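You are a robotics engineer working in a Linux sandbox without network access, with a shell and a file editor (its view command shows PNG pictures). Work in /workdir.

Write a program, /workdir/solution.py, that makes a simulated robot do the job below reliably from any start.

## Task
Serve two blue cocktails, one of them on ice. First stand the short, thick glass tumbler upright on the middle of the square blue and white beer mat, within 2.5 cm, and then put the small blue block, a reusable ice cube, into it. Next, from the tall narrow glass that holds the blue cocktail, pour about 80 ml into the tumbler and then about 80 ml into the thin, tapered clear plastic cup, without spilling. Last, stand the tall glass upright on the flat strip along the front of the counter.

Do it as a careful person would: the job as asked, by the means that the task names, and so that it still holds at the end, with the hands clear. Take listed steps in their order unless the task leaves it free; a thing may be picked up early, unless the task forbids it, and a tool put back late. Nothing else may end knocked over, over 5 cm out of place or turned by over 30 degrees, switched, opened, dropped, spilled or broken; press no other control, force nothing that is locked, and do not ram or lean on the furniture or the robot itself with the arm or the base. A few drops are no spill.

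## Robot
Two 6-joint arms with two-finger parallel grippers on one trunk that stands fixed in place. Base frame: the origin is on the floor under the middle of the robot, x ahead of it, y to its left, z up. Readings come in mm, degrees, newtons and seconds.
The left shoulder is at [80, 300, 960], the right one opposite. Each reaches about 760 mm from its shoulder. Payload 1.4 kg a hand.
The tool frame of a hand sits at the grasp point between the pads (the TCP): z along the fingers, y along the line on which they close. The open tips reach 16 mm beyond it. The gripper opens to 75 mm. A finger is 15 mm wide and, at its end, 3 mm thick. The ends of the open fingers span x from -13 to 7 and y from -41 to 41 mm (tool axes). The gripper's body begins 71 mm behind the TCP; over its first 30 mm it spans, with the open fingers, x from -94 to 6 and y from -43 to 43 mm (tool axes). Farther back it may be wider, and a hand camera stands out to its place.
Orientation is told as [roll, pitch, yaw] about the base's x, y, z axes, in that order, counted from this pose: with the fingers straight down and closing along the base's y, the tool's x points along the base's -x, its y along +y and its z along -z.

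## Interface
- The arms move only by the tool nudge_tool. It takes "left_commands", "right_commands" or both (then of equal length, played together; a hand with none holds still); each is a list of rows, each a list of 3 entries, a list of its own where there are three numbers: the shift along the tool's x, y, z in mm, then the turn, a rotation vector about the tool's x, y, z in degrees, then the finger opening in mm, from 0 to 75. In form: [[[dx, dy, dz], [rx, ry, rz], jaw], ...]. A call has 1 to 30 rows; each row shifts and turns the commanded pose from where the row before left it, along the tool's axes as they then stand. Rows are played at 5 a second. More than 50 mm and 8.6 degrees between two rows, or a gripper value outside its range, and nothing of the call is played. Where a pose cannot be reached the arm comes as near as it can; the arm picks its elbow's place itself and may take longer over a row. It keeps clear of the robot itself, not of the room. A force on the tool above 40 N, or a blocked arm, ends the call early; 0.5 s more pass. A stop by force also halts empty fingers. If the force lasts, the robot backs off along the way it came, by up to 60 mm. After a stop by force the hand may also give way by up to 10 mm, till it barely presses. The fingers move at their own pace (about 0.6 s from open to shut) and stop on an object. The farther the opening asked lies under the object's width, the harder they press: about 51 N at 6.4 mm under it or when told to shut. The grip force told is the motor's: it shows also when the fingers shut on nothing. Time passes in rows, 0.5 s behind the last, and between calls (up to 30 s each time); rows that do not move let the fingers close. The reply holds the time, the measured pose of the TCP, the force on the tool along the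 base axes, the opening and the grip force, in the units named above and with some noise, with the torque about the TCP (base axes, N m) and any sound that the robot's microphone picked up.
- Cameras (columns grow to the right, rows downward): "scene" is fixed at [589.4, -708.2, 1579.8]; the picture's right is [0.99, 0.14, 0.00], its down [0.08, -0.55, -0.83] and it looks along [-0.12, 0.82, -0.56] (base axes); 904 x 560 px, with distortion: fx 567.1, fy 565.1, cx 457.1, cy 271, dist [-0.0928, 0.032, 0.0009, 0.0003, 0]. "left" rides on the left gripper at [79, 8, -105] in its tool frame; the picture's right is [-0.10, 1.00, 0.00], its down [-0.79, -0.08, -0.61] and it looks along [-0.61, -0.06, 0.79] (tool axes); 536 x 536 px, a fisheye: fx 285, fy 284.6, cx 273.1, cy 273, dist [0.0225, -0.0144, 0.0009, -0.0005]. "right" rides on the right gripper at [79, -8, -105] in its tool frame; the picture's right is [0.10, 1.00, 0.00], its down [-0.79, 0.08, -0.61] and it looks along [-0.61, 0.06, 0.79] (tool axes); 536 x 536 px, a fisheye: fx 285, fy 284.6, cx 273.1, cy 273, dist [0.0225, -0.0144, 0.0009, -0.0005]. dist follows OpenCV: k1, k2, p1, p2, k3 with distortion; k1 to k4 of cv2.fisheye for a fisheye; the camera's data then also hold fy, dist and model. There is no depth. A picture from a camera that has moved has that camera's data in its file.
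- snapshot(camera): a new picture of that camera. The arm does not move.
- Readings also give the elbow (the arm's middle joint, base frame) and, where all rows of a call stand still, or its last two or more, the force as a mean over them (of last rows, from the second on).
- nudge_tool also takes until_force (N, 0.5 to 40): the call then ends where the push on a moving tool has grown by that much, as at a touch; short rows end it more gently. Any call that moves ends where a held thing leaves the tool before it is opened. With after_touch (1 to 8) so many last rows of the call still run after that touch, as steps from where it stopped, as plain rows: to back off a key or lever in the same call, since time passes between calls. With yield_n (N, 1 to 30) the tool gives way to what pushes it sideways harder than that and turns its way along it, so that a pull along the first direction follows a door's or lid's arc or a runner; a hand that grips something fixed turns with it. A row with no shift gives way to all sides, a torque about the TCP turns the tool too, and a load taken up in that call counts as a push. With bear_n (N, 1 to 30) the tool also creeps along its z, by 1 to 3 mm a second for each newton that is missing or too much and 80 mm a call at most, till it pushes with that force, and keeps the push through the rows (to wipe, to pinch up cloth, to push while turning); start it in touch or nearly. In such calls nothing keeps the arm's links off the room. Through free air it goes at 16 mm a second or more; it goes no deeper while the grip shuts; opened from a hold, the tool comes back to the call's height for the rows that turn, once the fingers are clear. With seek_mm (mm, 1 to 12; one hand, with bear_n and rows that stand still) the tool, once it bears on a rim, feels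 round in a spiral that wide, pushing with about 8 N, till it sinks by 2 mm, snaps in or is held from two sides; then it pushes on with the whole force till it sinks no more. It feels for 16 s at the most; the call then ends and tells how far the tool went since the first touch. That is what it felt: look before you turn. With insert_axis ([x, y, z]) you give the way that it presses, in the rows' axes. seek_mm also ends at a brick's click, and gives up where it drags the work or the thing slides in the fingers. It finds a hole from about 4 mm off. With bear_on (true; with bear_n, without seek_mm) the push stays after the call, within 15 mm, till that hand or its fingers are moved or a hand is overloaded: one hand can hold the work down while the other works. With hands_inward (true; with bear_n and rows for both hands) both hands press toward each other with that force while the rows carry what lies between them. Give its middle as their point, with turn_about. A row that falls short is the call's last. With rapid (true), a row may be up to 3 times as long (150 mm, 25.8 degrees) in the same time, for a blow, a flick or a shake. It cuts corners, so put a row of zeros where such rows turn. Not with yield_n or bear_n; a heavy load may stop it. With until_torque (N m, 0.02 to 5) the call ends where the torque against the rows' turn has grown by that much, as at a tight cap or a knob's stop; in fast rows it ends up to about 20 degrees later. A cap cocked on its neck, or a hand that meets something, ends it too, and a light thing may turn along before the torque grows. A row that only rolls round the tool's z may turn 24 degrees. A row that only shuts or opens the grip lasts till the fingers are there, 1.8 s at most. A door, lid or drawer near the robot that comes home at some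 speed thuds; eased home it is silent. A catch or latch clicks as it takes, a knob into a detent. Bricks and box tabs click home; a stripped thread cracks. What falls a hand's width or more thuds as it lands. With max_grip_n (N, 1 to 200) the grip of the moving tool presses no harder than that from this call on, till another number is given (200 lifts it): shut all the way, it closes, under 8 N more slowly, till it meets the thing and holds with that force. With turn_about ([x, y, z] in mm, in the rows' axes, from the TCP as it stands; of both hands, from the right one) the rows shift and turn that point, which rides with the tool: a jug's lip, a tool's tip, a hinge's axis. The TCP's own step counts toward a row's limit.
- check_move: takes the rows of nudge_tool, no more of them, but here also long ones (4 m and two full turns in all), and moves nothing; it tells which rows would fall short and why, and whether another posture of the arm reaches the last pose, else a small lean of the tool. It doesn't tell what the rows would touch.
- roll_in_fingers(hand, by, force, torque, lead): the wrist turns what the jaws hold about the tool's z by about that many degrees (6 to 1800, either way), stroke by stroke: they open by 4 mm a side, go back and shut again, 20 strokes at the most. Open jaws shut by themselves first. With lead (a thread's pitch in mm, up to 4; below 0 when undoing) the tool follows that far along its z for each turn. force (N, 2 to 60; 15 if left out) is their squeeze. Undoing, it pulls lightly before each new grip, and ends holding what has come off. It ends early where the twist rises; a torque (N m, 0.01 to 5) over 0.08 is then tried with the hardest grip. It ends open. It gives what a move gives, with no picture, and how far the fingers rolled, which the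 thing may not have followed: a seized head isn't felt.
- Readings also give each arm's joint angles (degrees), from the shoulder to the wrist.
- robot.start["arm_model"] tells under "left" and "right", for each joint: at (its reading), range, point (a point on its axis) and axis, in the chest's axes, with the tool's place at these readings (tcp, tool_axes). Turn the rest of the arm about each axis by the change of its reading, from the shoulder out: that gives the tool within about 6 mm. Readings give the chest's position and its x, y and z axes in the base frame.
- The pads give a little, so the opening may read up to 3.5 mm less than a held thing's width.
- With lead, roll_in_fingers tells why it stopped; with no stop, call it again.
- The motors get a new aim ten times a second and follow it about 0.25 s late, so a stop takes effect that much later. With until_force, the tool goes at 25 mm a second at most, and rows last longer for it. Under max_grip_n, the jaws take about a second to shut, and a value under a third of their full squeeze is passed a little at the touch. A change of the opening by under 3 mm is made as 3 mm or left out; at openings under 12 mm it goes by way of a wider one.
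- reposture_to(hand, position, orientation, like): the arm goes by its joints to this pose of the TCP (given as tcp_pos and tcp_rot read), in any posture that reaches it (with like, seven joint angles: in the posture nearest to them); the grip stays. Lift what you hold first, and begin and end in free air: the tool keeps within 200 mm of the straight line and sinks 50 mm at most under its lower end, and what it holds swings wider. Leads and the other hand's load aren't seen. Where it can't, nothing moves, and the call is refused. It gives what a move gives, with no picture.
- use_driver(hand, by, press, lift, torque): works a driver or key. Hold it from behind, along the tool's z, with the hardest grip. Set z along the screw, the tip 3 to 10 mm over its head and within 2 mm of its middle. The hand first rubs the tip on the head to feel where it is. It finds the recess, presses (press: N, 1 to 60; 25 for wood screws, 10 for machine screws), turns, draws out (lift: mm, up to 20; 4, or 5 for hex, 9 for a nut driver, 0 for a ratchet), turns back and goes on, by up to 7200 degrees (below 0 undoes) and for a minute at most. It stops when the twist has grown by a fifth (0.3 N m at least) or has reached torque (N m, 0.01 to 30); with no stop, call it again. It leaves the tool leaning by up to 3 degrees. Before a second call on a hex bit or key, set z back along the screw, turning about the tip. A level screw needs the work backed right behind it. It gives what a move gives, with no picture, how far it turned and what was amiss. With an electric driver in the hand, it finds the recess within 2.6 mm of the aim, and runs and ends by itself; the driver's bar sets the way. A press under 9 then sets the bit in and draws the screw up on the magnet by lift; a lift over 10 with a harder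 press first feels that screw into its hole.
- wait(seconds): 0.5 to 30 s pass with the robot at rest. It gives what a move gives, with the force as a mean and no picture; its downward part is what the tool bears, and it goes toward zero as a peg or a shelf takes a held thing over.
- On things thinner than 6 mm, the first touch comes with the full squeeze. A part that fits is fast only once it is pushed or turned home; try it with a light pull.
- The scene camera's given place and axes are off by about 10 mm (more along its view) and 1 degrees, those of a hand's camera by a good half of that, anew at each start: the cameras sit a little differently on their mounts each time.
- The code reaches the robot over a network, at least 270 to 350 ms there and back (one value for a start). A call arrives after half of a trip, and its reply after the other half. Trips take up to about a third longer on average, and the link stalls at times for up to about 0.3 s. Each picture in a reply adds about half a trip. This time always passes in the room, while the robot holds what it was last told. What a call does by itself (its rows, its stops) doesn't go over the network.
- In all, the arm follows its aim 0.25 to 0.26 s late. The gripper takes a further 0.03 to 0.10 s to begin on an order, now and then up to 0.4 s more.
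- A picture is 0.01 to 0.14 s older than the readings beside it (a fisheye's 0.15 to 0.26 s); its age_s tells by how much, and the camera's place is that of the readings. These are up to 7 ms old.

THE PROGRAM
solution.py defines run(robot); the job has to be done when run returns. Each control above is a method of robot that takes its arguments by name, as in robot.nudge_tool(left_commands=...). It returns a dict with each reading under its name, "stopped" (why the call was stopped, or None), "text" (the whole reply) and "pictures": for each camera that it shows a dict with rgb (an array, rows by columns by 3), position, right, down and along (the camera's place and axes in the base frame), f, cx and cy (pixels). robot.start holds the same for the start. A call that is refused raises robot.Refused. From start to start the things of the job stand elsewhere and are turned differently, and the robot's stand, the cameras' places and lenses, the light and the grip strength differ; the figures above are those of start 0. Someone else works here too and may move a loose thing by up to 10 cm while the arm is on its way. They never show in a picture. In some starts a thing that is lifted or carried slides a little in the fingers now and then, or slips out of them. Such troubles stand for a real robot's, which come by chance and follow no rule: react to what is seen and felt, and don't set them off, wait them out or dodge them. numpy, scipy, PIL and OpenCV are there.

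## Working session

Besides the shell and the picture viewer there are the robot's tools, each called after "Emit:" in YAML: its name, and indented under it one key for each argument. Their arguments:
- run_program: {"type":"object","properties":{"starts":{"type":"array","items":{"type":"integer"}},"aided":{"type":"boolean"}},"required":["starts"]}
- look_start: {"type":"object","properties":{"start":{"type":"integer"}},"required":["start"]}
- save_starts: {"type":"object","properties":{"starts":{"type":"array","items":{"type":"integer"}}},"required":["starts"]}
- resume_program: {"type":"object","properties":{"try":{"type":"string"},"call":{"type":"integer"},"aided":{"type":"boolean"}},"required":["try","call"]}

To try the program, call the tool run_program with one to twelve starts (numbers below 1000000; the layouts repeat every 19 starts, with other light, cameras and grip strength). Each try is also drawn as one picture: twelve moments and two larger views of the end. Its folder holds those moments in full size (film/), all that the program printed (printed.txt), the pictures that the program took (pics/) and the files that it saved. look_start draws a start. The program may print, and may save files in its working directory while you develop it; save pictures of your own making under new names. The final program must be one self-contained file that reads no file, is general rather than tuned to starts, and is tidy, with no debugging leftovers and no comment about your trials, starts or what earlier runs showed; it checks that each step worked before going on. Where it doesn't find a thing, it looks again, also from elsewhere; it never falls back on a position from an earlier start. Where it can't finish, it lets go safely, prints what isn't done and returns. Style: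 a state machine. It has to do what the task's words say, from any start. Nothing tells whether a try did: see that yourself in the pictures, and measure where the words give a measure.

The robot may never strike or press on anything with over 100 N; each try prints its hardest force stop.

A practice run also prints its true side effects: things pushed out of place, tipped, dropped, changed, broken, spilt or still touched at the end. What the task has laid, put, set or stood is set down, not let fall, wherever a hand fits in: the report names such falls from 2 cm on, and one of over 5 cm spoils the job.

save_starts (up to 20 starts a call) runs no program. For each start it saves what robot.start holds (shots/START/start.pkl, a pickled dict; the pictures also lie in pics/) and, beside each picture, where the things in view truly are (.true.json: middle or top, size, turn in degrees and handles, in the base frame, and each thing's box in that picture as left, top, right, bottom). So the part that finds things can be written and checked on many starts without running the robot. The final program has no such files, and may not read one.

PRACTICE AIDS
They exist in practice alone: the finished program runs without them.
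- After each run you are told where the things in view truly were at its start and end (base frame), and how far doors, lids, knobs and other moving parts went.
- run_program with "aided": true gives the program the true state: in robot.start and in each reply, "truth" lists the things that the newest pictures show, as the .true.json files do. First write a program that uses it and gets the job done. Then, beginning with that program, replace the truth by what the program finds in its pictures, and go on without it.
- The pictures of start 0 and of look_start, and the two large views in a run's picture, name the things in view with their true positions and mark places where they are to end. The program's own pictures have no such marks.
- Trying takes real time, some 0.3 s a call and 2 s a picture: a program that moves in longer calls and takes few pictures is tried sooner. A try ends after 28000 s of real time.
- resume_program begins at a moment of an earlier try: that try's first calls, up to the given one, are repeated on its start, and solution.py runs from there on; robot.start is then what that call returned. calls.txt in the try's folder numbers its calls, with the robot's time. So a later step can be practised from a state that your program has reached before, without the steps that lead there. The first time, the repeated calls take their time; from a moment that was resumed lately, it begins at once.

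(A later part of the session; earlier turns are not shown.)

```bash
cd /workdir && cat dev/fake.py; cat dev/show.py; cat dev/notes.sh; ls runs | tail -15; ls dev
```

```text
"""kinematic dry run without pictures: perception replaced by the truth"""
import sys; sys.path.insert(0,'/workdir/dev')
from truepose import *
from scipy.spatial.transform import Rotation as Ro
def dry(s,rng=None,verbose=False):
    m=module(); d,T=shot(s); TR={n:tplace(T[NM[n]]) for n in m.SHAPES}
    if rng is not None:
        for _ in range(100):
            n=rng.choice(['mat','cube','glass','tumbler']); p=TR[n]+np.r_[rng.uniform(30,100)*m.heading(rng.uniform(0,360)),rng.uniform(0,90)]
            if TR['cup'][0]-295<p[0]<TR['cup'][0]-75 and all(m.flat_distance(p,TR[o])>m.SHAPES[n].radius+m.SHAPES[o].radius+15 for o in TR if o!=n): TR[n]=p; break
    class R:
        Refused=KeyError; start=d; t=0; pics=0; hold=0
        def __init__(s): s.r=dict(d); s.P={h:(np.array(d[h+'_tcp_pos']),Ro.from_euler('xyz',d[h+'_tcp_rot'],degrees=True).as_matrix()@m.FINGERS_DOWN) for h in('left','right')}
        def nudge_tool(s,**kw):
            (k,rows),=[(k,v) for k,v in kw.items() if k.endswith('commands')]; h=k[:-9]; p,A=s.P[h]; assert 1<=len(rows)<=30
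            H=J.crew.hands[h=='right']
            for a,b,w in rows:
                assert np.linalg.norm(a)<50 and np.linalg.norm(b)<8.6,(a,b); p=p+A@a; A=A@m.turn(b)
                e=H.arm.ease(H.arm.posture(p,A)[0])
                if e<-3: print('   ease',s_,round(e,1),p)
            s.P[h]=p,A; s.t+=len(rows)*.2+.8; s.r=dict(s.r,stopped=None,time=s.t)
            if H.load: p,A=H.arm.pose(H.arm.posture(p,A)[0]+H.arm.give(p,A,H.weight,H.centre))
            s.r[h+'_tcp_pos']=p; s.r[h+'_tcp_rot']=Ro.from_matrix(A@m.FINGERS_DOWN).as_euler('xyz',degrees=True)
            if w<1:
                if not H.load: n=min(('tumbler','cube','glass'),key=lambda n:np.linalg.norm(J.world.top(n)-p) if n in J.world.places else 1e9); s.hold={'tumbler':4,'cube':43,'glass':61}[n]
                w=s.hold
            s.r[h+'_grip_width']=w; return s.r
        def wait(s,seconds): s.t+=seconds; return s.r
    s_=s; r=R(); J=m.Job(r); W=J.world; states=[]
    def see(n):
        W.put(n,W.places.get(n,TR[n]),5)
    def glance(c):
        r.pics+=1
        for n in TR:
            if n!='cup' and n not in W.confirmed: see(n)
    def observe(c,wanted=None):
        r.pics+=1; f=set(); p,A=c.hand.pose()
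        for n in list(W.places):
            a,b,e=c.planner.sights(c.hand,p[None],A[None],n,W.places[n])
            if n==wanted or a>.6 and b<450 and e>m.SHAPES[n].lowest_view: f.add(n); see(n)
            if n==wanted and verbose: print('   look',n,a,b,e)
        W.confirmed|=f; return None,f
    m.Crew.glance=glance; m.Crew.observe=observe; m.Hand.calibrate=lambda h:True; m.Hand.look=lambda h:None
    m.Shape.candidates=lambda sh,*a:[TR[n] for n in TR if m.SHAPES[n] is sh]; m.Cube.candidates=m.Shape.candidates
    m.Crew.spot=lambda c,v,n,*a:(see(n),True)[1]
    V=[200]; m.Hand.locate_load=lambda *a:None; m.Hand.in_tool_axes=lambda *a:None
    class CU:
        def __init__(s,v): pass
        def locate(s,l,*a): return l,1
        def volume(s,l,*a):
            if J.tipped is not None: V[0]=min(V[0],m.capacity(l.tilt(J.tipped)-2.5))
            return V[0],1
    m.CloseUp=CU; m.fit=lambda *a:m.Sighting(0,0,0,1)
    def ice(j): j.iced=True; return j.choose()
    m.Job.check_ice=ice; SB=[]; rec=m.Job.recover
    m.Job.recover=lambda j:(SB.append(1),rec(j))[1]
    mv=m.Hand.move
    def mv2(h,*a,**k):
        mv(h,*a,**k); r.r[h.name+'_tcp_pos']=h.aim[0]; r.r[h.name+'_tcp_rot']=Ro.from_matrix(h.aim[1]@m.FINGERS_DOWN).as_euler('xyz',degrees=True)
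    m.Hand.move=mv2
    pick=m.Crew.pick
    def pick2(c,n,o): pick(c,n,o); states.append('%s:%s%d'%(n,c.hand.name[0],c.hand.load.pitch))
    m.Crew.pick=pick2
    room=m.Job.room_for_fingers
    def room2(j,pose,o):
        x=room(j,pose,o); states.append('fall %d'%((pose[0]+pose[1]@j.crew.hand.load.foot)[2]-x-916)); return x
    m.Job.room_for_fingers=room2
    t0=time.time(); J.run(); print(s,'t %.0f pics %d cpu %.1f'%(r.t,r.pics,time.time()-t0),states,'setbacks',len(SB),{k:round(v) for k,v in J.served.items()},{n:TR[n][:2].round().tolist() for n in TR} if SB else '')
if __name__=='__main__':
    seed=int(sys.argv[1])
    for s in [int(a) for a in sys.argv[2:]] or range(19): dry(s,np.random.default_rng(seed*100+s) if seed else None,len(sys.argv)>2)
"""show.py name run:n,n,n run:n ...: pictures with the mapped outline of a thing"""
from runv import *
m=module(); name=sys.argv[1]; ims=[]
for a,(r,h,v,T) in ((a.split(':')[0],x) for a in sys.argv[2:] for x in replay(m,'runs/'+a.split(':')[0],lambda r:str(r['n']) in a.split(':')[1].split(','))):
    if h: print(a,r['n'],'aim-pose',*[x.round(1) for x in h.error()],'trim',r['hands'][h.name]['trim'].round(1))
    im=big(v,1); p=r['places'].get(name)
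    if p is not None:
        W,px,_=drawn(m,m.SHAPES[name],v,p); dots(im,px[::3],1,r=.8)
    im[v.usable==0]=im[v.usable==0]*.75
    im=im[::-1,::-1] if h else im[:536,184:720]
    ims.append(label(im,'%s #%d'%(a,r['n'])))
c=min(len(ims),3); ims+=[0*ims[0]]*(-len(ims)%c)
cv2.imwrite('/tmp/a.png',np.vstack([np.hstack(ims[i:i+c]) for i in range(0,len(ims),c)])[...,::-1])
#!/bin/bash
# notes.sh pattern runs...
p=$1; shift
for r in "$@"; do echo "### $r"; sed 's/np.float64//g; s/\[ */[/g; s/  */ /g; s/\([0-9]\.[0-9][0-9]\)[0-9]*/\1/g' $r/notes.txt | grep -E "$p" | cut -c1-200; done
008_start17
008_start5
009_start0
009_start10
009_start11
009_start13
009_start15
009_start2
009_start3
009_start4
009_start6
009_start7
009_start8
009_start9
010_start8
base0.py
bundle.py
cam.py
cdata.py
devlog.py
e1.py
e2.py
e3.py
e4.py
e5.py
e6.py
fake.py
fingerfit.py
gdata.py
kin.py
mk.sh
mont.py
notes.sh
runv.py
show.py
tcube.py
tcup.py
tcup2.py
tcup3.py
tcup4.py
tcup5.py
tcup6.py
tfit.py
thand.py
theld.py
tice.py
tlev.py
tlev2.py
tplan.py
tpose.py
tpre.py
tprof.py
truepose.py
tscan.py
tscene.py
tstiff.py
tunwrap.py
util.py
```

```bash
cd /workdir && cat dev/util.py; cat dev/runv.py; cat dev/mont.py
```

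```text
import sys,os,json,glob,pickle,time,types
import numpy as np, cv2
np.set_printoptions(precision=2,suppress=True,linewidth=220)
def build(upto='zz'):
    fs=[f for f in sorted(glob.glob('/workdir/src/*.py')) if os.path.basename(f)<=upto]
    return ''.join(open(f).read() for f in fs)
def module(upto='zz'):
    src=build(upto); open('/tmp/built.py','w').write(src)
    m=types.ModuleType('sol'); exec(compile(src,'/tmp/built.py','exec'),m.__dict__); return m
from cam import load,runpics,save,curves,circ,seg,rpy2R,R2rpy
def shot(s):
    d=pickle.load(open(f'/workdir/shots/{s}/start.pkl','rb'))
    T={t['name']:t for t in json.load(open(f'/workdir/shots/{s}/pics/000_scene.true.json'))['things']}
    return d,T
def shots(): return sorted(int(os.path.basename(p)) for p in glob.glob('/workdir/shots/*'))
def big(v,S=2): return cv2.resize(np.clip(v.rgb,0,255).astype(np.uint8),None,fx=S,fy=S,interpolation=cv2.INTER_CUBIC)
def dots(im,uv,S=2,col=(255,0,0),r=1):
    for p in np.reshape(uv,(-1,2)):
        if np.all(np.abs(p)<5000): cv2.circle(im,tuple(np.round(((p+.5)*S-.5)*16).astype(int)),int(r*16),col,-1,cv2.LINE_AA,4)
    return im
def label(im,t):
    im=np.ascontiguousarray(im); cv2.putText(im,str(t),(3,13),0,0.45,(255,255,0),1,cv2.LINE_AA); return im
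def drawn(m,shape,v,place,tilt=(0,0)):
    fr=m.turn([tilt[0],tilt[1],0])@m.turn([0,0,place[3]]); hub=shape.height*m.UP
    loc,tan=shape.outline((v.position-place[:3]-hub)@fr+hub); W=(loc-hub)@fr.T+hub+place[:3]
    px=v.project(W); return W,px,m.across(v.project(W+.1*tan@fr.T)-px)
from truepose import *
import copy
def replay(m,run,want=lambda r:True):
    """yields (record, hand, view, truth) for each picture of a run, with the hand's state as it was"""
    log=pickle.load(open(run+'/log.pkl','rb')); T={}
    class R: pass
    r0=R(); r0.start=dict(log[0]); r0.start['pictures']={c:load(f'{run}/pics/000_{c}.png') for c in('left','right')}
    H={'left':m.Hand(r0,'left',1),'right':m.Hand(r0,'right',-1)}; last=log[0]
    fs=iter([f for f in sorted(glob.glob(run+'/pics/*.png'),key=lambda f:int(os.path.basename(f).split('_')[0])) if not os.path.basename(f).startswith('000_')])
    for i,r in enumerate(log):
        for t in r.get('truth',[]): T[t['name']]=t
        if 'left_tcp_pos' in r: last=r
        if i==0 or not r['pictures']: continue
        F={c:next(fs) for c in r['pictures']}
        if not want(r): continue
        c,f=list(F.items())[0]; assert c in os.path.basename(f),(c,f); r['file']=f
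        pic=load(f); nxt=log[min(i+1,len(log)-1)]; r['next']=nxt
        class Rob:
            def snapshot(s,camera): return {'pictures':{camera:pic}}
        if c=='scene':
            sc=m.SceneCamera(Rob()); sc.offsets=nxt['scene']; yield r,None,sc.look(),dict(T); continue
        h=H[c]; S=r['hands'][c]; h.robot=Rob(); h.reading=last; h.offsets=nxt['hands'][c]['offsets']; h.mount=log[-1]['hands'][c]['mount']; h.opening=S['opening']
        h.load=S['load'] and m.Load(*S['load']); h.aim=S['aim']
        yield r,h,h.look(),dict(T)
import sys
from PIL import Image, ImageDraw
import os
def mont(files,out='/tmp/a.png',cols=3,scale=1.0,rot=True):
    ims=[]
    for f in files:
        im=Image.open(f).convert('RGB')
        if rot and im.size[0]==im.size[1]: im=im.rotate(180)
        if scale!=1: im=im.resize((int(im.size[0]*scale),int(im.size[1]*scale)),Image.LANCZOS)
        ImageDraw.Draw(im).text((4,4),os.path.basename(f),fill=(255,255,0))
        ims.append(im)
    w=max(i.size[0] for i in ims); h=max(i.size[1] for i in ims)
    cols=min(cols,len(ims))
    W=Image.new('RGB',(w*cols,h*((len(ims)+cols-1)//cols)))
    for i,im in enumerate(ims): W.paste(im,((i%cols)*w,(i//cols)*h))
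    W.save(out)
if __name__=='__main__':
    mont(sys.argv[3:],cols=int(sys.argv[1]),scale=float(sys.argv[2]))
```

```bash
cd /workdir/dev && cat > /tmp/t.py <<'E'
import sys; sys.path.insert(0,'/workdir/dev')
from util import *
m=module()
for r in ['009_start2','009_start9','009_start13','009_start15','009_start4']:
    for c in ('left','right'):
        fs=glob.glob(f'/workdir/runs/{r}/pics/*_{c}.png')
        if len(fs)<3: continue
        p=load(fs[0]); mx=np.max([np.asarray(load(f)['rgb'])[...,:3].max(2) for f in fs[:25]],0)
        yy,xx=np.indices(mx.shape); R=np.hypot(xx-p['cx'],yy-p['cy']); R2=np.hypot(xx-267.5,yy-267.5)
        dark=mx<12
        print(r,c,len(fs),'f %.1f c %.1f %.1f'%(p['f'],p['cx'],p['cy']),'dark share',dark.mean().round(3),'lit max R',R[mx>25].max().round(),R2[mx>25].max().round(),'dark min R',np.percentile(R[dark&(R>250)],0.5).round() if dark.any() else None, np.percentile(R2[dark&(R>250)],0.5).round() if dark.any() else None)
E
python3 /tmp/t.py
```

```text
009_start2 right 25 f 285.0 c 273.1 273.0 dark share 0.049 lit max R 323.0 331.0 dark min R 323.0 316.0
009_start9 left 4 f 285.0 c 273.1 273.0 dark share 0.05 lit max R 322.0 330.0 dark min R 322.0 315.0
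009_start9 right 166 f 285.0 c 273.1 273.0 dark share 0.053 lit max R 322.0 330.0 dark min R 322.0 315.0
009_start13 left 10 f 285.0 c 273.1 273.0 dark share 0.052 lit max R 322.0 330.0 dark min R 322.0 314.0
009_start13 right 51 f 285.0 c 273.1 273.0 dark share 0.049 lit max R 322.0 330.0 dark min R 322.0 315.0
009_start15 left 23 f 285.0 c 273.1 273.0 dark share 0.049 lit max R 322.0 330.0 dark min R 322.0 315.0
009_start15 right 17 f 285.0 c 273.1 273.0 dark share 0.051 lit max R 322.0 330.0 dark min R 322.0 314.0
009_start4 left 3 f 285.0 c 273.1 273.0 dark share 0.05 lit max R 322.0 330.0 dark min R 322.0 315.0
009_start4 right 36 f 285.0 c 273.1 273.0 dark share 0.05 lit max R 322.0 330.0 dark min R 322.0 315.0
```

```bash
cd /workdir && dev/notes.sh 'GAUGE|END|SETBACK|STOPPED|== (gauge|tip|take_glass)|miss' runs/009_start2 runs/009_start13 | head -70
```

```text
### runs/009_start2
#60 t114 == take_glass
#72 t137 == gauge_glass
#74 t140 GAUGE V 195.9 {'tumbler': 0.0, 'cup': 0.0} lag 1.80
#74 t140 == tip_glass
#80 t161 == gauge_glass
#81 t161 GAUGE V 146.0 {'tumbler': 49.93, 'cup': 0.0} lag 1.88
#81 t161 == tip_glass
#87 t181 == gauge_glass
#88 t181 miss right tumbler span 68
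#88 t181 miss right tumbler span 260
#89 t181 miss scene tumbler span 68
#89 t181 miss scene tumbler span 260
#91 t184 miss right tumbler span 68
#91 t184 miss right tumbler span 260
#94 t188 miss right tumbler span 68
#94 t188 miss right tumbler span 260
#95 t188 SETBACK the tumbler can't be seen where it stood
#98 t190 miss right tumbler span 260
#100 t195 miss right tumbler span 260
#103 t198 miss scene tumbler span 90
#103 t198 miss scene tumbler span 260
#114 t220 miss scene mat span 66
#114 t220 miss scene mat span 260
#114 t220 miss scene tumbler span 83
#114 t220 miss scene tumbler span 260
#114 t220 SETBACK the tumbler can't be taken
#116 t223 miss scene mat span 66
#116 t223 miss scene mat span 260
#116 t223 miss scene tumbler span 83
#116 t223 miss scene tumbler span 260
#116 t223 SETBACK the tumbler can't be taken
#118 t225 miss scene mat span 66
#118 t225 miss scene mat span 260
#118 t225 miss scene tumbler span 83
#118 t225 miss scene tumbler span 260
#118 t225 SETBACK the tumbler can't be taken
#120 t228 miss scene mat span 65
#120 t228 miss scene mat span 260
#120 t228 miss scene tumbler span 83
#120 t228 miss scene tumbler span 260
#120 t228 SETBACK the tumbler can't be taken
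#121 t232 END {'tumbler': 49.93, 'cup': 0.0} 145.96
### runs/009_start13
#65 t129 == take_glass
#80 t160 == gauge_glass
#82 t166 GAUGE V 194.6 {'tumbler': 0.0, 'cup': 0.0} lag 1.80
#82 t166 == tip_glass
#89 t189 == gauge_glass
#90 t189 GAUGE V 147.2 {'tumbler': 47.33, 'cup': 0.0} lag 2.38
#90 t189 == tip_glass
#97 t211 == gauge_glass
#98 t211 GAUGE V 117.4 {'tumbler': 77.22, 'cup': 0.0} lag 3.13
#98 t211 == gauge_glass
#100 t217 miss right cup span 68
#100 t217 miss right cup span 260
#101 t217 miss scene mat span 65
#101 t217 miss scene mat span 260
#101 t217 miss scene tumbler span 64
#101 t217 miss scene tumbler span 260
#103 t222 miss right cup span 68
#103 t222 miss right cup span 260
#104 t222 miss scene mat span 65
#104 t222 miss scene mat span 260
#104 t222 miss scene tumbler span 64
#104 t222 miss scene tumbler span 260
#106 t227 miss right cup span 68
#106 t227 miss right cup span 260
#107 t227 miss scene mat span 65
#107 t227 miss scene mat span 260
```

```bash
cd /workdir/dev && cat > tgap.py <<'E'
"""largest gaps between command and measured position at the ends of calls with the glass"""
from util import *
m=module(); rows=[]
for run in sorted(glob.glob('/workdir/runs/'+sys.argv[1]+'*')):
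    log=pickle.load(open(run+'/log.pkl','rb')); best={}
    for r in log[1:220]:
        if r['call']!='nudge_tool': continue
        c=list(r['kw'])[0][:-9]; H=r['hands'][c]
        if r['stopped']: print('   ',run[-8:],r['n'],r['tag'],r['stopped'][:50]); 
        if not H['load'] or H['load'][0]!='glass': continue
        p=np.array(r[c+'_tcp_pos']); gap=np.linalg.norm(H['command'][0]-p); reach=np.hypot(p[0]-80,abs(p[1])-300 if (p[1]>0)==(c=='left') else abs(p[1])+300)
        k=r['tag'].split('/'); k=k[0]+('+s' if k[-1]=='settle' else '')
        if gap>best.get(k,(0,))[0]: best[k]=(round(gap),round(reach))
    print(run.split('/')[-1],' '.join('%s %d@%d'%(k.replace('_glass',''),*v) for k,v in best.items()))
E
python3 tgap.py 009
```

```text
009_start0 take 68@535 take+s 67@535 gauge 52@452 tip 59@608 tip+s 40@469 stand 37@490 stand+s 27@485
009_start10 take 48@439 take+s 46@436 gauge 54@588 tip 70@596 tip+s 43@603 stand 37@456 stand+s 31@449
009_start11 take 54@479 take+s 53@478 gauge 50@482 tip 68@538 tip+s 42@544 stand 40@452 stand+s 37@441
009_start13 take 66@538 take+s 62@536 gauge 58@579 tip 64@627 tip+s 43@444 survey 58@581
    _start15 34 place_tumbler/inspect stopped in row 7 (left hand): the held thing left 
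009_start15 take_cube 93@680 take_cube+s 91@684 take 30@479 take+s 17@478 gauge 59@549 survey 49@548 stand 58@510 stand+s 79@507
009_start2 take 49@403 gauge 49@476 tip 58@485 tip+s 37@485 survey 46@622 stand 49@508 stand+s 46@500
009_start3 take 60@461 take+s 56@460 gauge 53@601 tip 62@516 tip+s 44@525 stand 38@513 stand+s 30@507
009_start4 take 59@516 take+s 58@513 gauge 58@544 tip 57@598 tip+s 40@397 survey 61@632 stand 40@495 stand+s 30@491
    9_start6 117 tip_glass/tip_glass stopped in row 19 (right hand): the arm was blocke
009_start6 take 60@442 take+s 56@440 gauge 79@569 tip 102@561 tip+s 63@578 stand 51@496 stand+s 51@494
009_start7 take 46@431 take+s 47@430 gauge 49@452 tip 57@604 tip+s 40@469 stand 38@447 stand+s 31@442
    9_start8 87 tip_glass/tip_glass stopped in row 6 (right hand): the arm was blocked
    9_start8 96 tip_glass/tip_glass stopped in row 19 (right hand): the arm was blocke
    9_start8 98 gauge_glass/gauge_glass/inspect stopped in row 8 (right hand): the arm was blocked
009_start8 take 57@459 take+s 55@457 gauge 125@631 tip 123@632 tip+s 69@645 stand 48@465 stand+s 47@459
009_start9 take 63@524 take+s 59@522 gauge 54@477 tip 56@479 tip+s 39@488 survey 49@584 stand 26@594 stand+s 21@596
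```

```bash
cd /workdir/dev && cat > tscore.py <<'E'
"""scores of sightings, right and wrong"""
from util import *
import re,collections
S=collections.defaultdict(list)
for run in sorted(sum([glob.glob('/workdir/runs/'+a+'*') for a in sys.argv[1:]],[])):
    for l in open(run+'/notes.txt'):
        x=re.match(r'#(\d+) t\d+\s+saw (\w+) (\w+) score ([\d.]+) z ([-\d.]+) tilt \[(.*?)\] d (\d+) map-true \[(.*?)\]',l)
        if not x or int(x[1])>200: continue
        e=np.linalg.norm([float(a) for a in x[8].split()]); 
        if e>30 and e<400 : print('  wrong',run[-11:],x[1],x[2],x[3],x[4],x[5],'e %.0f'%e); continue
        S[x[2]=='scene',x[3]].append((float(x[4]),float(x[5])))
for k in sorted(S):
    a=np.array(S[k]); print('scene' if k[0] else 'hand',k[1],len(a),'score pct',np.percentile(a[:,0],[0,2,5,10,25,50]),'|z|',np.percentile(abs(a[:,1]),[50,90,100]))
E
python3 tscore.py 009 | tail -40
```

```text
  wrong 009_start15 197 right tumbler 0.69 -25.4 e 199
  wrong /009_start2 102 right tumbler 0.61 -1.2 e 351
  wrong /009_start4 119 right cup 0.69 5.0 e 35
  wrong /009_start9 154 right cup 0.61 -15.4 e 135
hand cube 47 score pct [0.79 0.84 0.86 0.87 0.94 0.98] |z| [ 0.6   2.48 13.6 ]
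hand cup 64 score pct [0.55 0.55 0.59 0.61 0.72 0.86] |z| [ 2.    5.17 21.6 ]
hand glass 41 score pct [0.56 0.66 0.7  0.77 0.88 0.92] |z| [ 1.8  3.8 11.6]
hand mat 48 score pct [0.63 0.68 0.69 0.71 0.82 1.  ] |z| [ 1.75  5.03 22.2 ]
hand tumbler 131 score pct [0.55 0.57 0.6  0.68 0.74 0.84] |z| [ 1.4  4.8 12.3]
scene cube 36 score pct [0.62 0.63 0.74 0.8  0.9  0.96] |z| [ 3.1  6.4 20.5]
scene glass 65 score pct [0.56 0.75 0.78 0.84 0.93 0.99] |z| [ 1.5  7.2 10.3]
scene mat 80 score pct [0.56 0.57 0.62 0.66 0.69 0.79] |z| [ 5.5   7.81 33.1 ]
scene tumbler 84 score pct [0.56 0.61 0.63 0.69 0.78 0.87] |z| [ 2.    5.98 11.  ]
```

```bash
cd /workdir && dev/notes.sh 'settled|== ' runs/009_start10 runs/009_start3 | grep -A100 -m1 take_glass | head -24; dev/notes.sh 'settled|== ' runs/009_start3 | grep -A100 -m1 take_glass | head -24
```

```text
#67 t132 == take_glass
#75 t150 settled right at [360. -36. 998.] err [-1.1 -0.2 0.1] [-0.1 0. 0.1] trim [-0.2 0.7 0.2 -0.3 -0.1 -0.2]
#78 t155 settled right at [428. -28. 988.] err [-1.7 -0.8 0.1] [0. 0. -0.1] trim [-0.3 0.7 -0.6 -0.7 -0.4 -0.4]
#81 t163 settled right at [428. -28. 1018.] err [-1. 0.3 -1. ] [-0. 0.2 -0.1] trim [0.1 -0.5 -0.6 0.3 0.4 -0. ]
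#81 t163 == plan_pour
#81 t163 == gauge_glass
#83 t167 == tip_glass
#86 t176 settled right at [479. 155. 1024.] err [-0.1 -0.4 -2.4] [-0. 0.2 0. ] trim [-0.1 1.1 -0.9 0.5 0.2 0.1]
#89 t188 == gauge_glass
#90 t188 == tip_glass
#94 t199 settled right at [478. 155. 1028.] err [-0.5 -0.3 -2.5] [-0.3 0.2 0. ] trim [-0.3 1.2 -0.2 0.8 0.1 -0.3]
#97 t210 == gauge_glass
#98 t210 == plan_pour
#98 t210 == gauge_glass
#107 t230 == tip_glass
#111 t241 settled right at [683. -376. 1008.] err [-0.9 -0.1 1.5] [0.1 -0.1 -0. ] trim [0. 0.9 0.9 0.4 -0.4 0.5]
#114 t254 == gauge_glass
#115 t254 == tip_glass
#118 t263 settled right at [681. -374. 1013.] err [-0.7 0.2 -1.2] [0.6 0.1 0.4] trim [0.2 1.7 -0.4 1.5 -0.3 0.5]
#121 t275 == gauge_glass
#122 t275 == stand_glass
#126 t284 settled right at [529. -361. 1015.] err [0.9 1. -2.1] [0. 0.6 0.3] trim [0. 0.3 1.1 2.3 0.3 0.3]
#128 t288 settled right at [529. -361. 991.] err [0.4 0.5 0.5] [-0.1 0.1 0.1] trim [0.1 1.1 1.3 1.6 0.1 0.2]
#133 t299 == finish
#62 t117 == take_glass
#68 t129 settled right at [465. -387. 998.] err [0.3 0.6 0.5] [0.1 -0.1 0.2] trim [0.2 0.6 0.5 -0.7 -0.2 0.3]
#72 t136 settled right at [532. -378. 988.] err [-2.3 -0.5 -1.8] [0.1 0.3 0.2] trim [0.4 0.4 -0.4 -0.3 0.6 0.4]
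#75 t144 settled right at [532. -378. 1018.] err [-0.7 0.1 -3.4] [-0. 0.3 0.3] trim [0.1 -0.8 -0.8 0.8 0.2 0.3]
#75 t144 == plan_pour
#75 t144 == gauge_glass
#77 t148 == tip_glass
#80 t157 settled right at [558. -90. 1025.] err [-0.4 -0.8 0.6] [-0.2 -0.4 0.1] trim [-0. 1. -1.2 0.7 -0.1 0.4]
#83 t170 == gauge_glass
#84 t170 == tip_glass
#87 t179 settled right at [558. -89. 1029.] err [-0.5 0.7 -2.1] [-0.1 0.1 0.1] trim [-0.1 1.1 -0.6 0.7 -0.1 0.1]
#90 t191 == gauge_glass
#91 t191 == tip_glass
#95 t202 settled right at [559. -90. 1029.] err [-0.8 0.5 0.1] [-0.4 -0.1 0.1] trim [-0.1 1.3 0. 0.6 0.2 -0. ]
#98 t213 == gauge_glass
#99 t213 == plan_pour
#99 t213 == gauge_glass
#101 t219 == tip_glass
#104 t229 settled right at [679. -430. 1007.] err [-0.4 0.6 -0.3] [0.3 -0.1 0.2] trim [0.2 1.6 -0.7 1.4 -0.1 0.5]
#107 t242 == gauge_glass
#109 t243 == tip_glass
#113 t255 settled right at [679. -429. 1010.] err [-1. 0.7 0.4] [0.4 0.1 0.3] trim [0.3 1.8 -0.4 1.3 -0.9 1. ]
#116 t267 == gauge_glass
#117 t267 == tip_glass
```

```bash
cd /workdir && for r in runs/00[789]_start*; do [ -f $r/notes.txt ] && echo "$(basename $r) $(grep -E 'saw (left|right) cup|miss (left|right) cup span 260' $r/notes.txt | head -14 | sed -E 's/.*miss.*/x/; s/.*score ([0-9.]+).* d ([0-9]+).*/\1@\2/' | tr '\n' ' ')"; done
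```

```text
008_start0 x x x x x x x x x x x x 0.71@293 x 
008_start1 0.66@274 0.81@343 0.70@408 0.72@441 0.69@352 0.77@352 0.75@432 0.89@259 0.60@424 
008_start17 x 0.70@335 x x 0.55@238 x 
008_start5 x 0.70@339 0.65@440 0.67@476 0.69@431 0.56@416 0.81@260 0.59@428 
009_start0 0.86@256 0.56@261 0.92@250 0.91@253 0.77@262 0.55@372 
009_start10 0.88@295 x x 0.64@287 1.06@245 1.04@252 
009_start11 x 0.87@288 0.86@282 0.99@297 1.03@255 0.77@406 x 0.55@263 0.72@235 0.76@242 0.61@408 
009_start13 0.88@260 0.69@390 0.93@387 x x x x x x x x x x x 
009_start15 x 0.94@296 0.94@400 0.95@289 
009_start2 0.78@280 0.74@371 
009_start3 0.98@328 0.98@339 0.81@398 0.60@418 0.66@263 0.89@271 1.03@260 1.04@264 
009_start4 1.01@288 0.99@401 0.92@403 x x x x x x 0.69@306 x x 0.60@298 x 
009_start6 x x x x x x x x x x x 0.77@296 0.93@346 1.00@260 
009_start7 0.87@291 0.62@258 0.93@250 0.84@252 0.72@392 
009_start8 x 1.00@283 0.64@237 0.84@272 0.70@236 0.78@401 
009_start9 x 0.93@263 0.59@358 x x x x x x x x x x x 
```

```bash
cd /workdir && dev/notes.sh '==|SETBACK|-- search' runs/009_start9 | sed -n '12,60p' | awk '{printf "%s ", $0} NR%4==0 {print ""}' | cut -c1-260; dev/notes.sh '.' runs/009_start9 | grep -A28 -m1 '^#2[0-9][0-9] .*== take_tumbler' | cut -c1-150
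```

```text
#68 t141 == take_glass #80 t165 == plan_pour #80 t165 == gauge_glass #82 t170 == tip_glass 
#88 t191 == gauge_glass #89 t191 == tip_glass #95 t212 == gauge_glass #96 t212 == tip_glass 
#102 t232 == gauge_glass #103 t232 == plan_pour #103 t232 == gauge_glass #112 t247 SETBACK the cup can't be seen where it stood 
#112 t247 == recover #113 t250 == survey #114 t250 -- search cup #130 t295 SETBACK the cup can't be found 
#130 t295 == recover #131 t298 == survey #132 t298 -- search cup #148 t341 SETBACK the cup can't be found 
#148 t341 == recover #149 t344 == survey #150 t344 -- search cup #154 t354 == plan_pour 
#154 t354 == stand_glass #165 t382 == take_glass #184 t419 == take_glass #206 t462 == take_glass 
#225 t500 == take_glass #246 t542 == take_glass #266 t581 == take_glass #288 t624 == take_glass 
#307 t662 == take_glass #325 t698 == take_glass #344 t737 == take_glass #365 t778 == take_glass 
#385 t817 == take_glass #406 t859 == take_glass #425 t897 == take_glass #445 t936 == take_glass 
#465 t976 == take_glass #486 t1018 == take_glass #505 t1056 == take_glass #524 t1095 == take_glass 
#544 t1134 == take_glass #564 t1174 == take_glass #585 t1216 == take_glass #605 t1255 == take_glass 
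#623 t1292 == take_glass 
```

```bash
cd /workdir && dev/notes.sh 'load in hand|holds cube|depth|== lower|SETBACK|STOPPED' runs/009_start15 | cut -c1-150; dev/notes.sh 'load in hand|holds cube|depth' runs/009_start{0,2,3,4,6,7,8,9,10,11,13} | grep -v '###' | sed -E 's/^#[0-9]+ t[0-9]+ //; s/offsets.*//; s/width.*foot//' | paste - - - | cut -c1-170
```

```text
### runs/009_start15
#34 t73 STOPPED stopped in row 7 (left hand): the held thing left the tool; the commanded pose is now the measured one
#34 t73 SETBACK the left hand was stopped: stopped in row 7 (left hand): the held thing left the tool; the commanded pose is now the measured one
#102 t198 holds cube left pitch 52.0 az -26 width 44.5 44.5 foot [32.9 -0. 27.7] offsets [0.3 0.1 0.1 -0.5 -0.8 -3.2 1.1 -3.7 1.9]
#102 t198 == lower_cube
#104 t202 load in hand [33.5 -0. 30.9] [0. 2.5 -0. ]
#124 t239 holds cube left pitch 52.0 az -26 width 44.5 44.5 foot [35.5 -0. 27.2] offsets [0.2 0.3 0. -0.5 -0.6 -3.2 0.7 -3.6 2.3]
#124 t239 == lower_cube
#126 t242 load in hand [35.5 -0.1 30.1] [0. 2.7 -0. ]
#147 t282 holds cube left pitch 52.0 az -26 width 44.5 44.5 foot [33.8 0. 27.7] offsets [0.1 0.4 -0. -0.5 -0.6 -3.1 0.3 -3.4 2.6]
#147 t282 == lower_cube
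#149 t285 load in hand [35.2 -0. 29.5] [0. 0.2 -0. ]
#153 t293 depth 59.28
#186 t354 SETBACK the tumbler can't be seen where it stood
#209 t398 SETBACK the tumbler can't be taken
#211 t401 SETBACK the tumbler can't be taken
#213 t403 SETBACK the tumbler can't be taken
holds cube left pitch 52.0 az -18  [36. -0. 28.5] 	load in hand [35.3 -0. 27.9] [0. -0.7 0. ]	depth 58.82
holds cube right pitch 52.0 az -1  [34. 0. 27.7] 	load in hand [34.3 0.2 27.2] [0. -0.5 0. ]	depth 57.69
holds cube right pitch 44.0 az 12  [32. 0. 33.] 	load in hand [32. 0.1 32.1] [0. -0.9 0. ]	depth 61.75
holds cube right pitch 30.0 az 24  [23.2 -0. 45.6] 	load in hand [23. -0.1 44.6] [0. -1.3 0. ]	depth 67.28
holds cube right pitch 52.0 az -9  [35.1 -0. 27.7] 	load in hand [33.3 0. 27. ] [0. 0.4 -0. ]	depth 56.93
holds cube left pitch 44.0 az -9  [31.5 0. 33.5] 	load in hand [30.7 -0.2 33.7] [0. 1.1 -0. ]	depth 61.50
holds cube left pitch 56.0 az 8  [35.5 0. 25.1] 	load in hand [34.9 0.1 26. ] [0. -1.2 0. ]	depth 55.07
holds cube right pitch 44.0 az -4  [32. -0. 34.1] 	load in hand [31.4 0.2 38.6] [0. 4.8 -0. ]	depth 67.53
holds cube left pitch 40.0 az 30  [27.6 0. 37. ] 	load in hand [27.5 -0.1 36.3] [0. -0.5 0. ]	depth 60.99
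holds cube right pitch 48.0 az 70  [31.3 0. 29.5] 	load in hand [30.5 -0. 30.3] [0. -0.4 0. ]	depth 56.96
holds cube left pitch 35.0 az -2  [24.8 0. 40.5] 	load in hand [25.7 -0. 39.7] [0. -0.3 0. ]	depth 64.73
```

```bash
cd /workdir && cp -r src /tmp/src_009 && python3 - <<'E'
import re
def sub(f,a,b):
    p='/workdir/src/'+f; s=open(p).read(); assert s.count(a)==1,(f,a,s.count(a)); open(p,'w').write(s.replace(a,b))
sub('b_view.py','''            lit = cv2.blur(self.rgb.max(2), (3, 3)) > 5
            rows, cols = np.indices(lit.shape)
            outer = np.hypot(cols - self.middle[0], rows - self.middle[1]) > 0.5 * self.size[0]
            self.usable[cv2.dilate((outer & ~lit).astype(np.uint8), np.ones((11, 11))) > 0] = 0
''','''            rows, cols = np.indices(self.usable.shape)
            self.usable[np.hypot(cols - self.middle[0], rows - self.middle[1]) > 1.1 * self.focal[0]] = 0
''')
sub('f_hand.py','''    ROW = 0.2   # seconds
''','''    ROW = 0.2   # seconds
    HOP = np.outer([0.25, 0.5, 0.75, 1, 0.75, 0.48, 0.25, 0.09, 0], [0, -1.6, -1.6, -1.6, 0, 0])
''')
sub('f_hand.py','''        return self.arm.pose(self.angles(positions, axes) + trims
                             - self.arm.give(positions, axes, weights, self.centre))
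''','''        angles = self.angles(positions, axes) + trims - self.arm.give(positions, axes, weights, self.centre)
        return self.arm.pose(np.clip(angles, *self.arm.limits.T))
''')
sub('f_hand.py','''            self.aim, self.trim = self.pose(), np.zeros(6)
            self.command = self.commands(*self.aim, self.weight, self.trim)
            raise Setback(f"the {self.name} hand was stopped: {trouble}")
''','''            self.stay()
            raise Setback(f"the {self.name} hand was stopped: {trouble}")

    def stay(self):
        """Commands the pose where the tool is outright, as a stop leaves the arm with a command of its own."""
        self.aim, self.trim = self.pose(), np.zeros(6)
        self.command = position, axes = self.commands(*self.aim, self.weight, self.trim)
        orientation = Rotation.from_matrix(axes @ FINGERS_DOWN).as_euler("xyz", degrees=True)
        self.reading = self.robot.reposture_to(hand=self.name, position=position.tolist(),
                                               orientation=orientation.tolist(),
                                               like=list(self.reading[self.name + "_joint angles"]))
''')
s=open('/workdir/src/f_hand.py').read()
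a=s.index('    def move(self, poses'); b=s.index('    def settle(')
s=s[:a]+'''    def move(self, poses, speed=150.0, rate=30.0, weight=None, trim=None):
        """Goes smoothly through poses while the borne weight and the trim change to the given ones.

        With a heavy load, each call ends in a small hop: coming from above, friction takes from the arm's sag
        instead of adding to it, and the arm isn't taken for blocked.
        """
        poses = [self.aim, *poses]
        marks = timing(poses, speed * self.ROW, rate * self.ROW)
        weights = np.array([self.weight, self.weight if weight is None else weight])
        trims = np.array([self.trim, self.trim if trim is None else trim])
        length = max(marks[-1] + np.abs(trims[1] - trims[0]).max() / 2 + abs(weights[1] - weights[0]), 1.0)
        calls = int(np.ceil(length / 22))
        count = int(np.ceil(length / calls)) + 3
        paces = np.minimum(np.minimum(np.arange(count), np.arange(count)[::-1]) + 1, 4.0)
        for call in range(calls):
            shares = (call + np.cumsum(np.r_[paces, np.zeros(5)]) / paces.sum()) / calls
            positions, axes = blend(poses, marks, shares * marks[-1])
            weight, trim = np.interp(shares, [0, 1], weights), trims[0] + shares[:, None] * (trims[1] - trims[0])
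            hop = weight[-1] > 3 and self.load and self.load.tilt(axes[-1]) < 30
            if hop:
                trim[-len(self.HOP):] += self.HOP
            rows = slice(None if hop else count)
            self.play(*self.commands(positions[rows], axes[rows], weight[rows], trim[rows]))
            self.aim, self.weight, self.trim = (positions[-1], axes[-1]), weight[-1], trim[-1]

'''+s[b:]
open('/workdir/src/f_hand.py','w').write(s)

sub('h_plan.py','''        seen = hand.masked(hand.blank, hand.opening, hand.load).sees(hand.pixels((points - positions[:, None]) @ axes))
''','''        pixels, view = hand.pixels((points - positions[:, None]) @ axes), hand.blank
        seen = hand.masked(view, hand.opening, hand.load).sees(pixels) & view.sees(pixels + 0.1 * (pixels - view.middle))
''')
sub('h_plan.py','''        axes = hand.load.upright(azimuth) if hand.load else attitude(azimuth, draw(15, 65, count))
        steep = np.radians(draw(shape.lowest_view + 4, 65, count))[:, None]
        away = np.sin(steep) * UP - np.cos(steep) * heading(azimuth + draw(-35, 35, count))
''','''        if hand.load:   # the camera looks up from under the fingers, so a hand that is nearly level has to nod
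            axes = hand.load.upright(azimuth) @ turn([0, max(hand.load.pitch - 55, 0), 0])
        else:
            axes = attitude(azimuth, draw(15, 65, count))
        steep = np.radians(draw(shape.lowest_view + 4, 65, count))[:, None]
        away = np.sin(steep) * UP - np.cos(steep) * heading(azimuth + draw(-40, 40, count))
''')
sub('h_plan.py','''                 + 4 * (1 - shares) - (comforts + 3 * (travel == 0)) / 4)
        costs[(comforts < 5 * (travel > 0)) | (shares < 0.55) |''','''                 + 7 * (1 - shares) - (comforts + 3 * (travel == 0)) / 4)
        costs[(comforts < 5 * (travel > 0)) | (shares < 0.65) |''')

sub('j_crew.py','''"glass": (55.0, 67.0)}
''','''"glass": (55.0, 67.0)}
    FAINT, CLEAR = 0.55, 0.72   # how well a thing must show where it is expected, and elsewhere
''')
sub('j_crew.py','''the other is parked
''','''the other is parked
        self.weights = {name: shape.weight for name, shape in SHAPES.items()}
        self.origin = None          # where its load stood
''')
sub('j_crew.py','''        if np.linalg.norm(pose[0] - hand.aim[0]) + 100 * np.linalg.norm(pose[1] - hand.aim[1]) > 0.5:
            speed, rate = (110.0, 25.0) if hand.load else (170.0, 35.0)
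            hand.move(self.planner.route(hand, pose), speed, rate, trim=hand.trim if hand.load else 0 * hand.trim)
            self.check_hold()
''','''        if np.linalg.norm(pose[0] - hand.aim[0]) + 100 * np.linalg.norm(pose[1] - hand.aim[1]) < 0.5:
            return
        if hand.load:
            hand.move(self.planner.route(hand, pose), 110.0, 25.0, weight=self.weights[hand.load.name])
            self.check_hold()
        else:
            hand.move(self.planner.route(hand, pose), 170.0, 35.0, weight=0.0, trim=np.zeros(6))
''')
sub('j_crew.py','''        place, corners = self.world.places[name].copy(), np.array([[-1], [1]])
        return (self.spot(view, name, place[:2] + corners * min(25 + 2 * self.world.doubt(name), 70), 0.55, place)
                or self.spot(view, name, place[:2] + corners * 130, 0.68))
''','''        place = self.world.places[name].copy()
        return (self.spot(view, name, around(place, min(25 + 2 * self.world.doubt(name), 70)), self.FAINT, place)
                or self.spot(view, name, around(place, 130), self.CLEAR))
''')
sub('j_crew.py','''self.spot(view, name, guess[:2] + [[-130], [130]], 0.6):''','''self.spot(view, name, around(guess, 130), self.CLEAR):''')
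sub('a_head.py','''def attitude(''','''def around(point, reach):
    """The corners of a square region on the counter."""
    return point[:2] + np.array([[-reach], [reach]])


def attitude(''')
sub('j_crew.py','''        del world.places[name]
''','''        self.origin = world.places.pop(name)[:3]
''')
sub('j_crew.py','weight=SHAPES[name].weight)','weight=self.weights[name])')

sub('i_level.py','''def brimming_tilt(''','''def glass_weight(volume):
    return 3.2 + 0.0098 * volume


def brimming_tilt(''')
sub('k_job.py','STEPS, SETBACKS = 90, 10','STEPS, SETBACKS = 80, 10')
sub('k_job.py','''            return self.plan_pour if self.iced and self.thirsty() else self.stand_glass
''','''            if self.tipped is not None:
                return self.gauge_glass
            return self.aim_pour if self.iced and self.thirsty() else self.stand_glass
''')
sub('k_job.py','''        crew.stand_at(spots)

''','''        crew.stand_at(spots)
        raise Setback(f"the {name} had to be moved first")

''')
sub('k_job.py','        if comfort < 0:\n','        if comfort < -1.5:\n')
s=open('/workdir/src/k_job.py').read()
a=s.index('    def plan_pour('); b=s.index('    def likely_volume(')
s=s[:a]+'''    def aim_pour(self):
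        """Plans the next pour and makes sure that its vessel stands where the plan has it."""
        hand, target = self.crew.hand, self.thirsty()[0]
        self.pour, comfort = self.planner.pour(hand, hand.load, target)
        if comfort <= 0:
            return self.stand_glass
        self.crew.inspect(target, self.beside_vessel())
        return self.gauge_glass if self.pour.holds(self.world) else self.aim_pour

    def beside_vessel(self):
        positions, axes = self.pour.poses(self.world, self.crew.hand.load, np.zeros(1))
        return positions[0], axes[0]

    def gauge_glass(self):
        """Before and after each pour: how the glass sits in the fingers and how much has left it."""
        volume, load, target = self.read_level(), self.crew.hand.load, self.pour.target
        poured = self.tipped is not None
        if poured or self.served[target]:
            self.served[target] += self.volume - volume
        if poured:
            self.lag = np.clip(load.tilt(self.tipped) - brimming_tilt(volume), -3, 7)
        self.volume, self.tipped, self.crew.weights["glass"] = volume, None, glass_weight(volume)
        if poured or target not in self.thirsty() or not self.pour.holds(self.world):
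            return self.choose()
        askew = abs(load.foot @ load.axes[:, 2] + GLASS_GRIP) > 16 or np.linalg.norm(load.lean()) > 9
        return self.stand_glass if askew else self.tip_glass

    def read_level(self):
        """The ml in the glass. A reading counts if it is as expected or agrees with one from another height."""
        crew, hand, readings = self.crew, self.crew.hand, []
        for higher in (0, 35, 70, 105):
            crew.go(raised(self.beside_vessel(), higher))
            close_up = CloseUp(hand.in_tool_axes(crew.observe()[0]))
            load, score = close_up.locate(hand.load, np.array([9, 4, 1.5, 1.5, 6]), self.planner.random)
            if score < 0.55:
                continue
            hand.load, hand.centre = load, load.centre()
            bounds, expected = self.likely_volume()
            volume, score = close_up.volume(load, UP @ hand.pose()[1], bounds, expected)
            if score < 0.42:
                continue
            alike = [reading for reading in readings if abs(reading - volume) < 6]
            if alike or expected is not None and abs(volume - expected) < 8:
                return np.mean([volume, *alike])
            readings.append(volume)
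        raise Setback("the level in the glass can't be read")

'''+s[b:]
open('/workdir/src/k_job.py','w').write(s)
sub('k_job.py','            sweep(tilt, 4.0)\n','            sweep(tilt, 4.0, weight=glass_weight(self.volume - portion))\n')
sub('k_job.py','''        if load and not crew.hand.lost_load():
            crew.stand_at(self.planner.free_spots(load.name, [self.strip], np.arange(-480, 481, 30)), -3)
''','''        self.world.confirmed = set(SHAPES)
        if load and not crew.hand.lost_load():
            crew.stand_at([crew.origin], -np.inf)
''')
sub('h_plan.py','''    def poses(self, world, load, tilts):
        """The tool's poses for some tilts.''','''    def holds(self, world):
        return flat_distance(self.rim, world.top(self.target)) < 25

    def poses(self, world, load, tilts):
        """The tool's poses for some tilts.''')
E
sed -i 's/plan_pour/aim_pour/' dev/devlog.py
sed -i 's/def volume(s,l,\*a):/def volume(s,l,*a):/' dev/fake.py
cd dev && python3 fake.py 0 2 9 13 | cut -c1-150 | tail -60
```

```text
   look tumbler [1.] [150.83] [22.11]
   look mat [1.] [232.93] [36.84]
   look tumbler [1.] [165.64] [40.91]
   look glass [1.] [176.16] [32.47]
Setback: the glass had to be moved first
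   look cube [1.] [164.95] [39.04]
   look tumbler [1.] [184.83] [31.6]
   look glass [1.] [156.04] [34.05]
   look tumbler [1.] [234.32] [33.08]
   look tumbler [1.] [205.54] [30.77]
   look cup [1.] [213.89] [29.1]
   look cup [1.] [213.57] [30.57]
   look glass [1.] [169.16] [32.21]
2 t 245 pics 34 cpu 2.9 ['tumbler:r52', 'glass:r75', 'cube:r35', 'fall 21', 'glass:r75'] setbacks 1 {'tumbler': 81, 'cup': 81} {'mat': [561.0, -169.0]
   look tumbler [1.] [154.39] [21.39]
   look mat [1.] [230.31] [34.1]
   look tumbler [1.] [175.14] [36.98]
   look cube [1.] [141.98] [21.89]
   look tumbler [1.] [191.63] [32.91]
   look glass [1.] [201.67] [31.71]
   look tumbler [1.] [214.49] [29.51]
   look tumbler [1.] [241.04] [32.47]
   look cup [1.] [237.7] [29.11]
   look cup [1.] [251.34] [28.62]
   look glass [1.] [168.22] [32.75]
9 t 230 pics 32 cpu 2.0 ['tumbler:r52', 'cube:l56', 'fall 30', 'glass:r75'] setbacks 0 {'tumbler': 81, 'cup': 81} 
   look tumbler [1.] [214.54] [34.38]
   look mat [1.] [209.95] [31.66]
   look tumbler [1.] [169.31] [32.33]
   look cube [1.] [164.63] [38.79]
   look tumbler [1.] [195.27] [37.56]
   look glass [1.] [211.68] [34.36]
   look tumbler [1.] [216.16] [35.01]
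   look tumbler [1.] [248.65] [31.07]
   look cup [1.] [284.98] [29.85]
   look cup [1.] [242.39] [28.76]
   look glass [1.] [158.45] [33.52]
13 t 223 pics 32 cpu 1.9 ['tumbler:l52', 'cube:l35', 'fall 21', 'glass:r75'] setbacks 0 {'tumbler': 81, 'cup': 81} 
```

```bash
cd /workdir && python3 - <<'E'
def sub(f,a,b):
    p='/workdir/src/'+f; s=open(p).read(); assert s.count(a)==1,(f,a,s.count(a)); open(p,'w').write(s.replace(a,b))
sub('k_job.py','''        crew.stand_at(spots)
        raise Setback(f"the {name} had to be moved first")
''','''        crew.stand_at(spots)
''')
sub('k_job.py','''        if not len(spots):
            raise Setback(f"there is no room for the {name}")
''','''        self.shifts += 1
        if not len(spots) or self.shifts > 4:
            raise Setback(f"no room can be made with the {name}")
''')
sub('k_job.py','''        self.iced = self''','''        self.shifts = 0                             # how often a thing was moved to make room
        self.iced = self''')
E
cd dev && (python3 fake.py 0 | cut -c1-130 > /tmp/f0.txt & python3 fake.py 1 | cut -c1-250 > /tmp/f1.txt; wait); cat /tmp/f0.txt; grep -v "setbacks 0" /tmp/f1.txt
```

```text
0 t 233 pics 32 cpu 2.2 ['tumbler:l52', 'cube:l52', 'fall 28', 'glass:r75'] setbacks 0 {'tumbler': 81, 'cup': 81} 
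1 t 222 pics 33 cpu 2.1 ['tumbler:r60', 'cube:r40', 'fall 23', 'glass:r75'] setbacks 0 {'tumbler': 81, 'cup': 81} 
2 t 245 pics 34 cpu 2.8 ['tumbler:r52', 'glass:r75', 'cube:r35', 'fall 21', 'glass:r75'] setbacks 0 {'tumbler': 81, 'cup': 81} 
3 t 210 pics 33 cpu 2.0 ['tumbler:r45', 'cube:r44', 'fall 24', 'glass:r75'] setbacks 0 {'tumbler': 81, 'cup': 81} 
4 t 220 pics 33 cpu 2.0 ['tumbler:r60', 'cube:r30', 'fall 19', 'glass:r75'] setbacks 0 {'tumbler': 81, 'cup': 81} 
5 t 212 pics 32 cpu 2.1 ['tumbler:r52', 'cube:r24', 'fall 17', 'glass:r75'] setbacks 0 {'tumbler': 81, 'cup': 81} 
6 t 226 pics 32 cpu 2.2 ['tumbler:l60', 'cube:r56', 'fall 30', 'glass:r75'] setbacks 0 {'tumbler': 81, 'cup': 81} 
7 t 228 pics 33 cpu 2.3 ['tumbler:l45', 'cube:l44', 'fall 24', 'glass:r75'] setbacks 0 {'tumbler': 81, 'cup': 81} 
8 t 229 pics 32 cpu 1.8 ['tumbler:l52', 'cube:l52', 'fall 28', 'glass:r75'] setbacks 0 {'tumbler': 81, 'cup': 81} 
9 t 230 pics 32 cpu 2.0 ['tumbler:r52', 'cube:l56', 'fall 30', 'glass:r75'] setbacks 0 {'tumbler': 81, 'cup': 81} 
10 t 223 pics 32 cpu 1.9 ['tumbler:l45', 'cube:l35', 'fall 21', 'glass:r75'] setbacks 0 {'tumbler': 81, 'cup': 81} 
11 t 215 pics 32 cpu 2.0 ['tumbler:r52', 'cube:r48', 'fall 26', 'glass:r75'] setbacks 0 {'tumbler': 81, 'cup': 81} 
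12 t 227 pics 32 cpu 2.3 ['tumbler:l52', 'cube:r30', 'fall 19', 'glass:r75'] setbacks 0 {'tumbler': 81, 'cup': 81} 
13 t 223 pics 32 cpu 1.9 ['tumbler:l52', 'cube:l35', 'fall 21', 'glass:r75'] setbacks 0 {'tumbler': 81, 'cup': 81} 
14 t 226 pics 33 cpu 2.0 ['tumbler:l45', 'cube:l48', 'fall 26', 'glass:r75'] setbacks 0 {'tumbler': 81, 'cup': 81} 
15 t 257 pics 34 cpu 2.3 ['tumbler:l52', 'glass:l75', 'cube:l52', 'fall 28', 'glass:r75'] setbacks 0 {'tumbler': 81, 'cup': 81} 
16 t 235 pics 32 cpu 2.0 ['tumbler:l52', 'cube:r44', 'fall 24', 'glass:r75'] setbacks 0 {'tumbler': 81, 'cup': 81} 
17 t 217 pics 32 cpu 2.0 ['tumbler:r45', 'cube:r17', 'fall 15', 'glass:r75'] setbacks 0 {'tumbler': 81, 'cup': 81} 
18 t 210 pics 32 cpu 2.1 ['tumbler:r52', 'cube:r52', 'fall 28', 'glass:r75'] setbacks 0 {'tumbler': 81, 'cup': 81} 
```

```bash
cd /workdir && sed -i 's/Job.SETBACKS = 5/Job.SETBACKS = 4; Job.STEPS = 55/' dev/e6.py && dev/mk.sh e6
```

```text
(no output)
```

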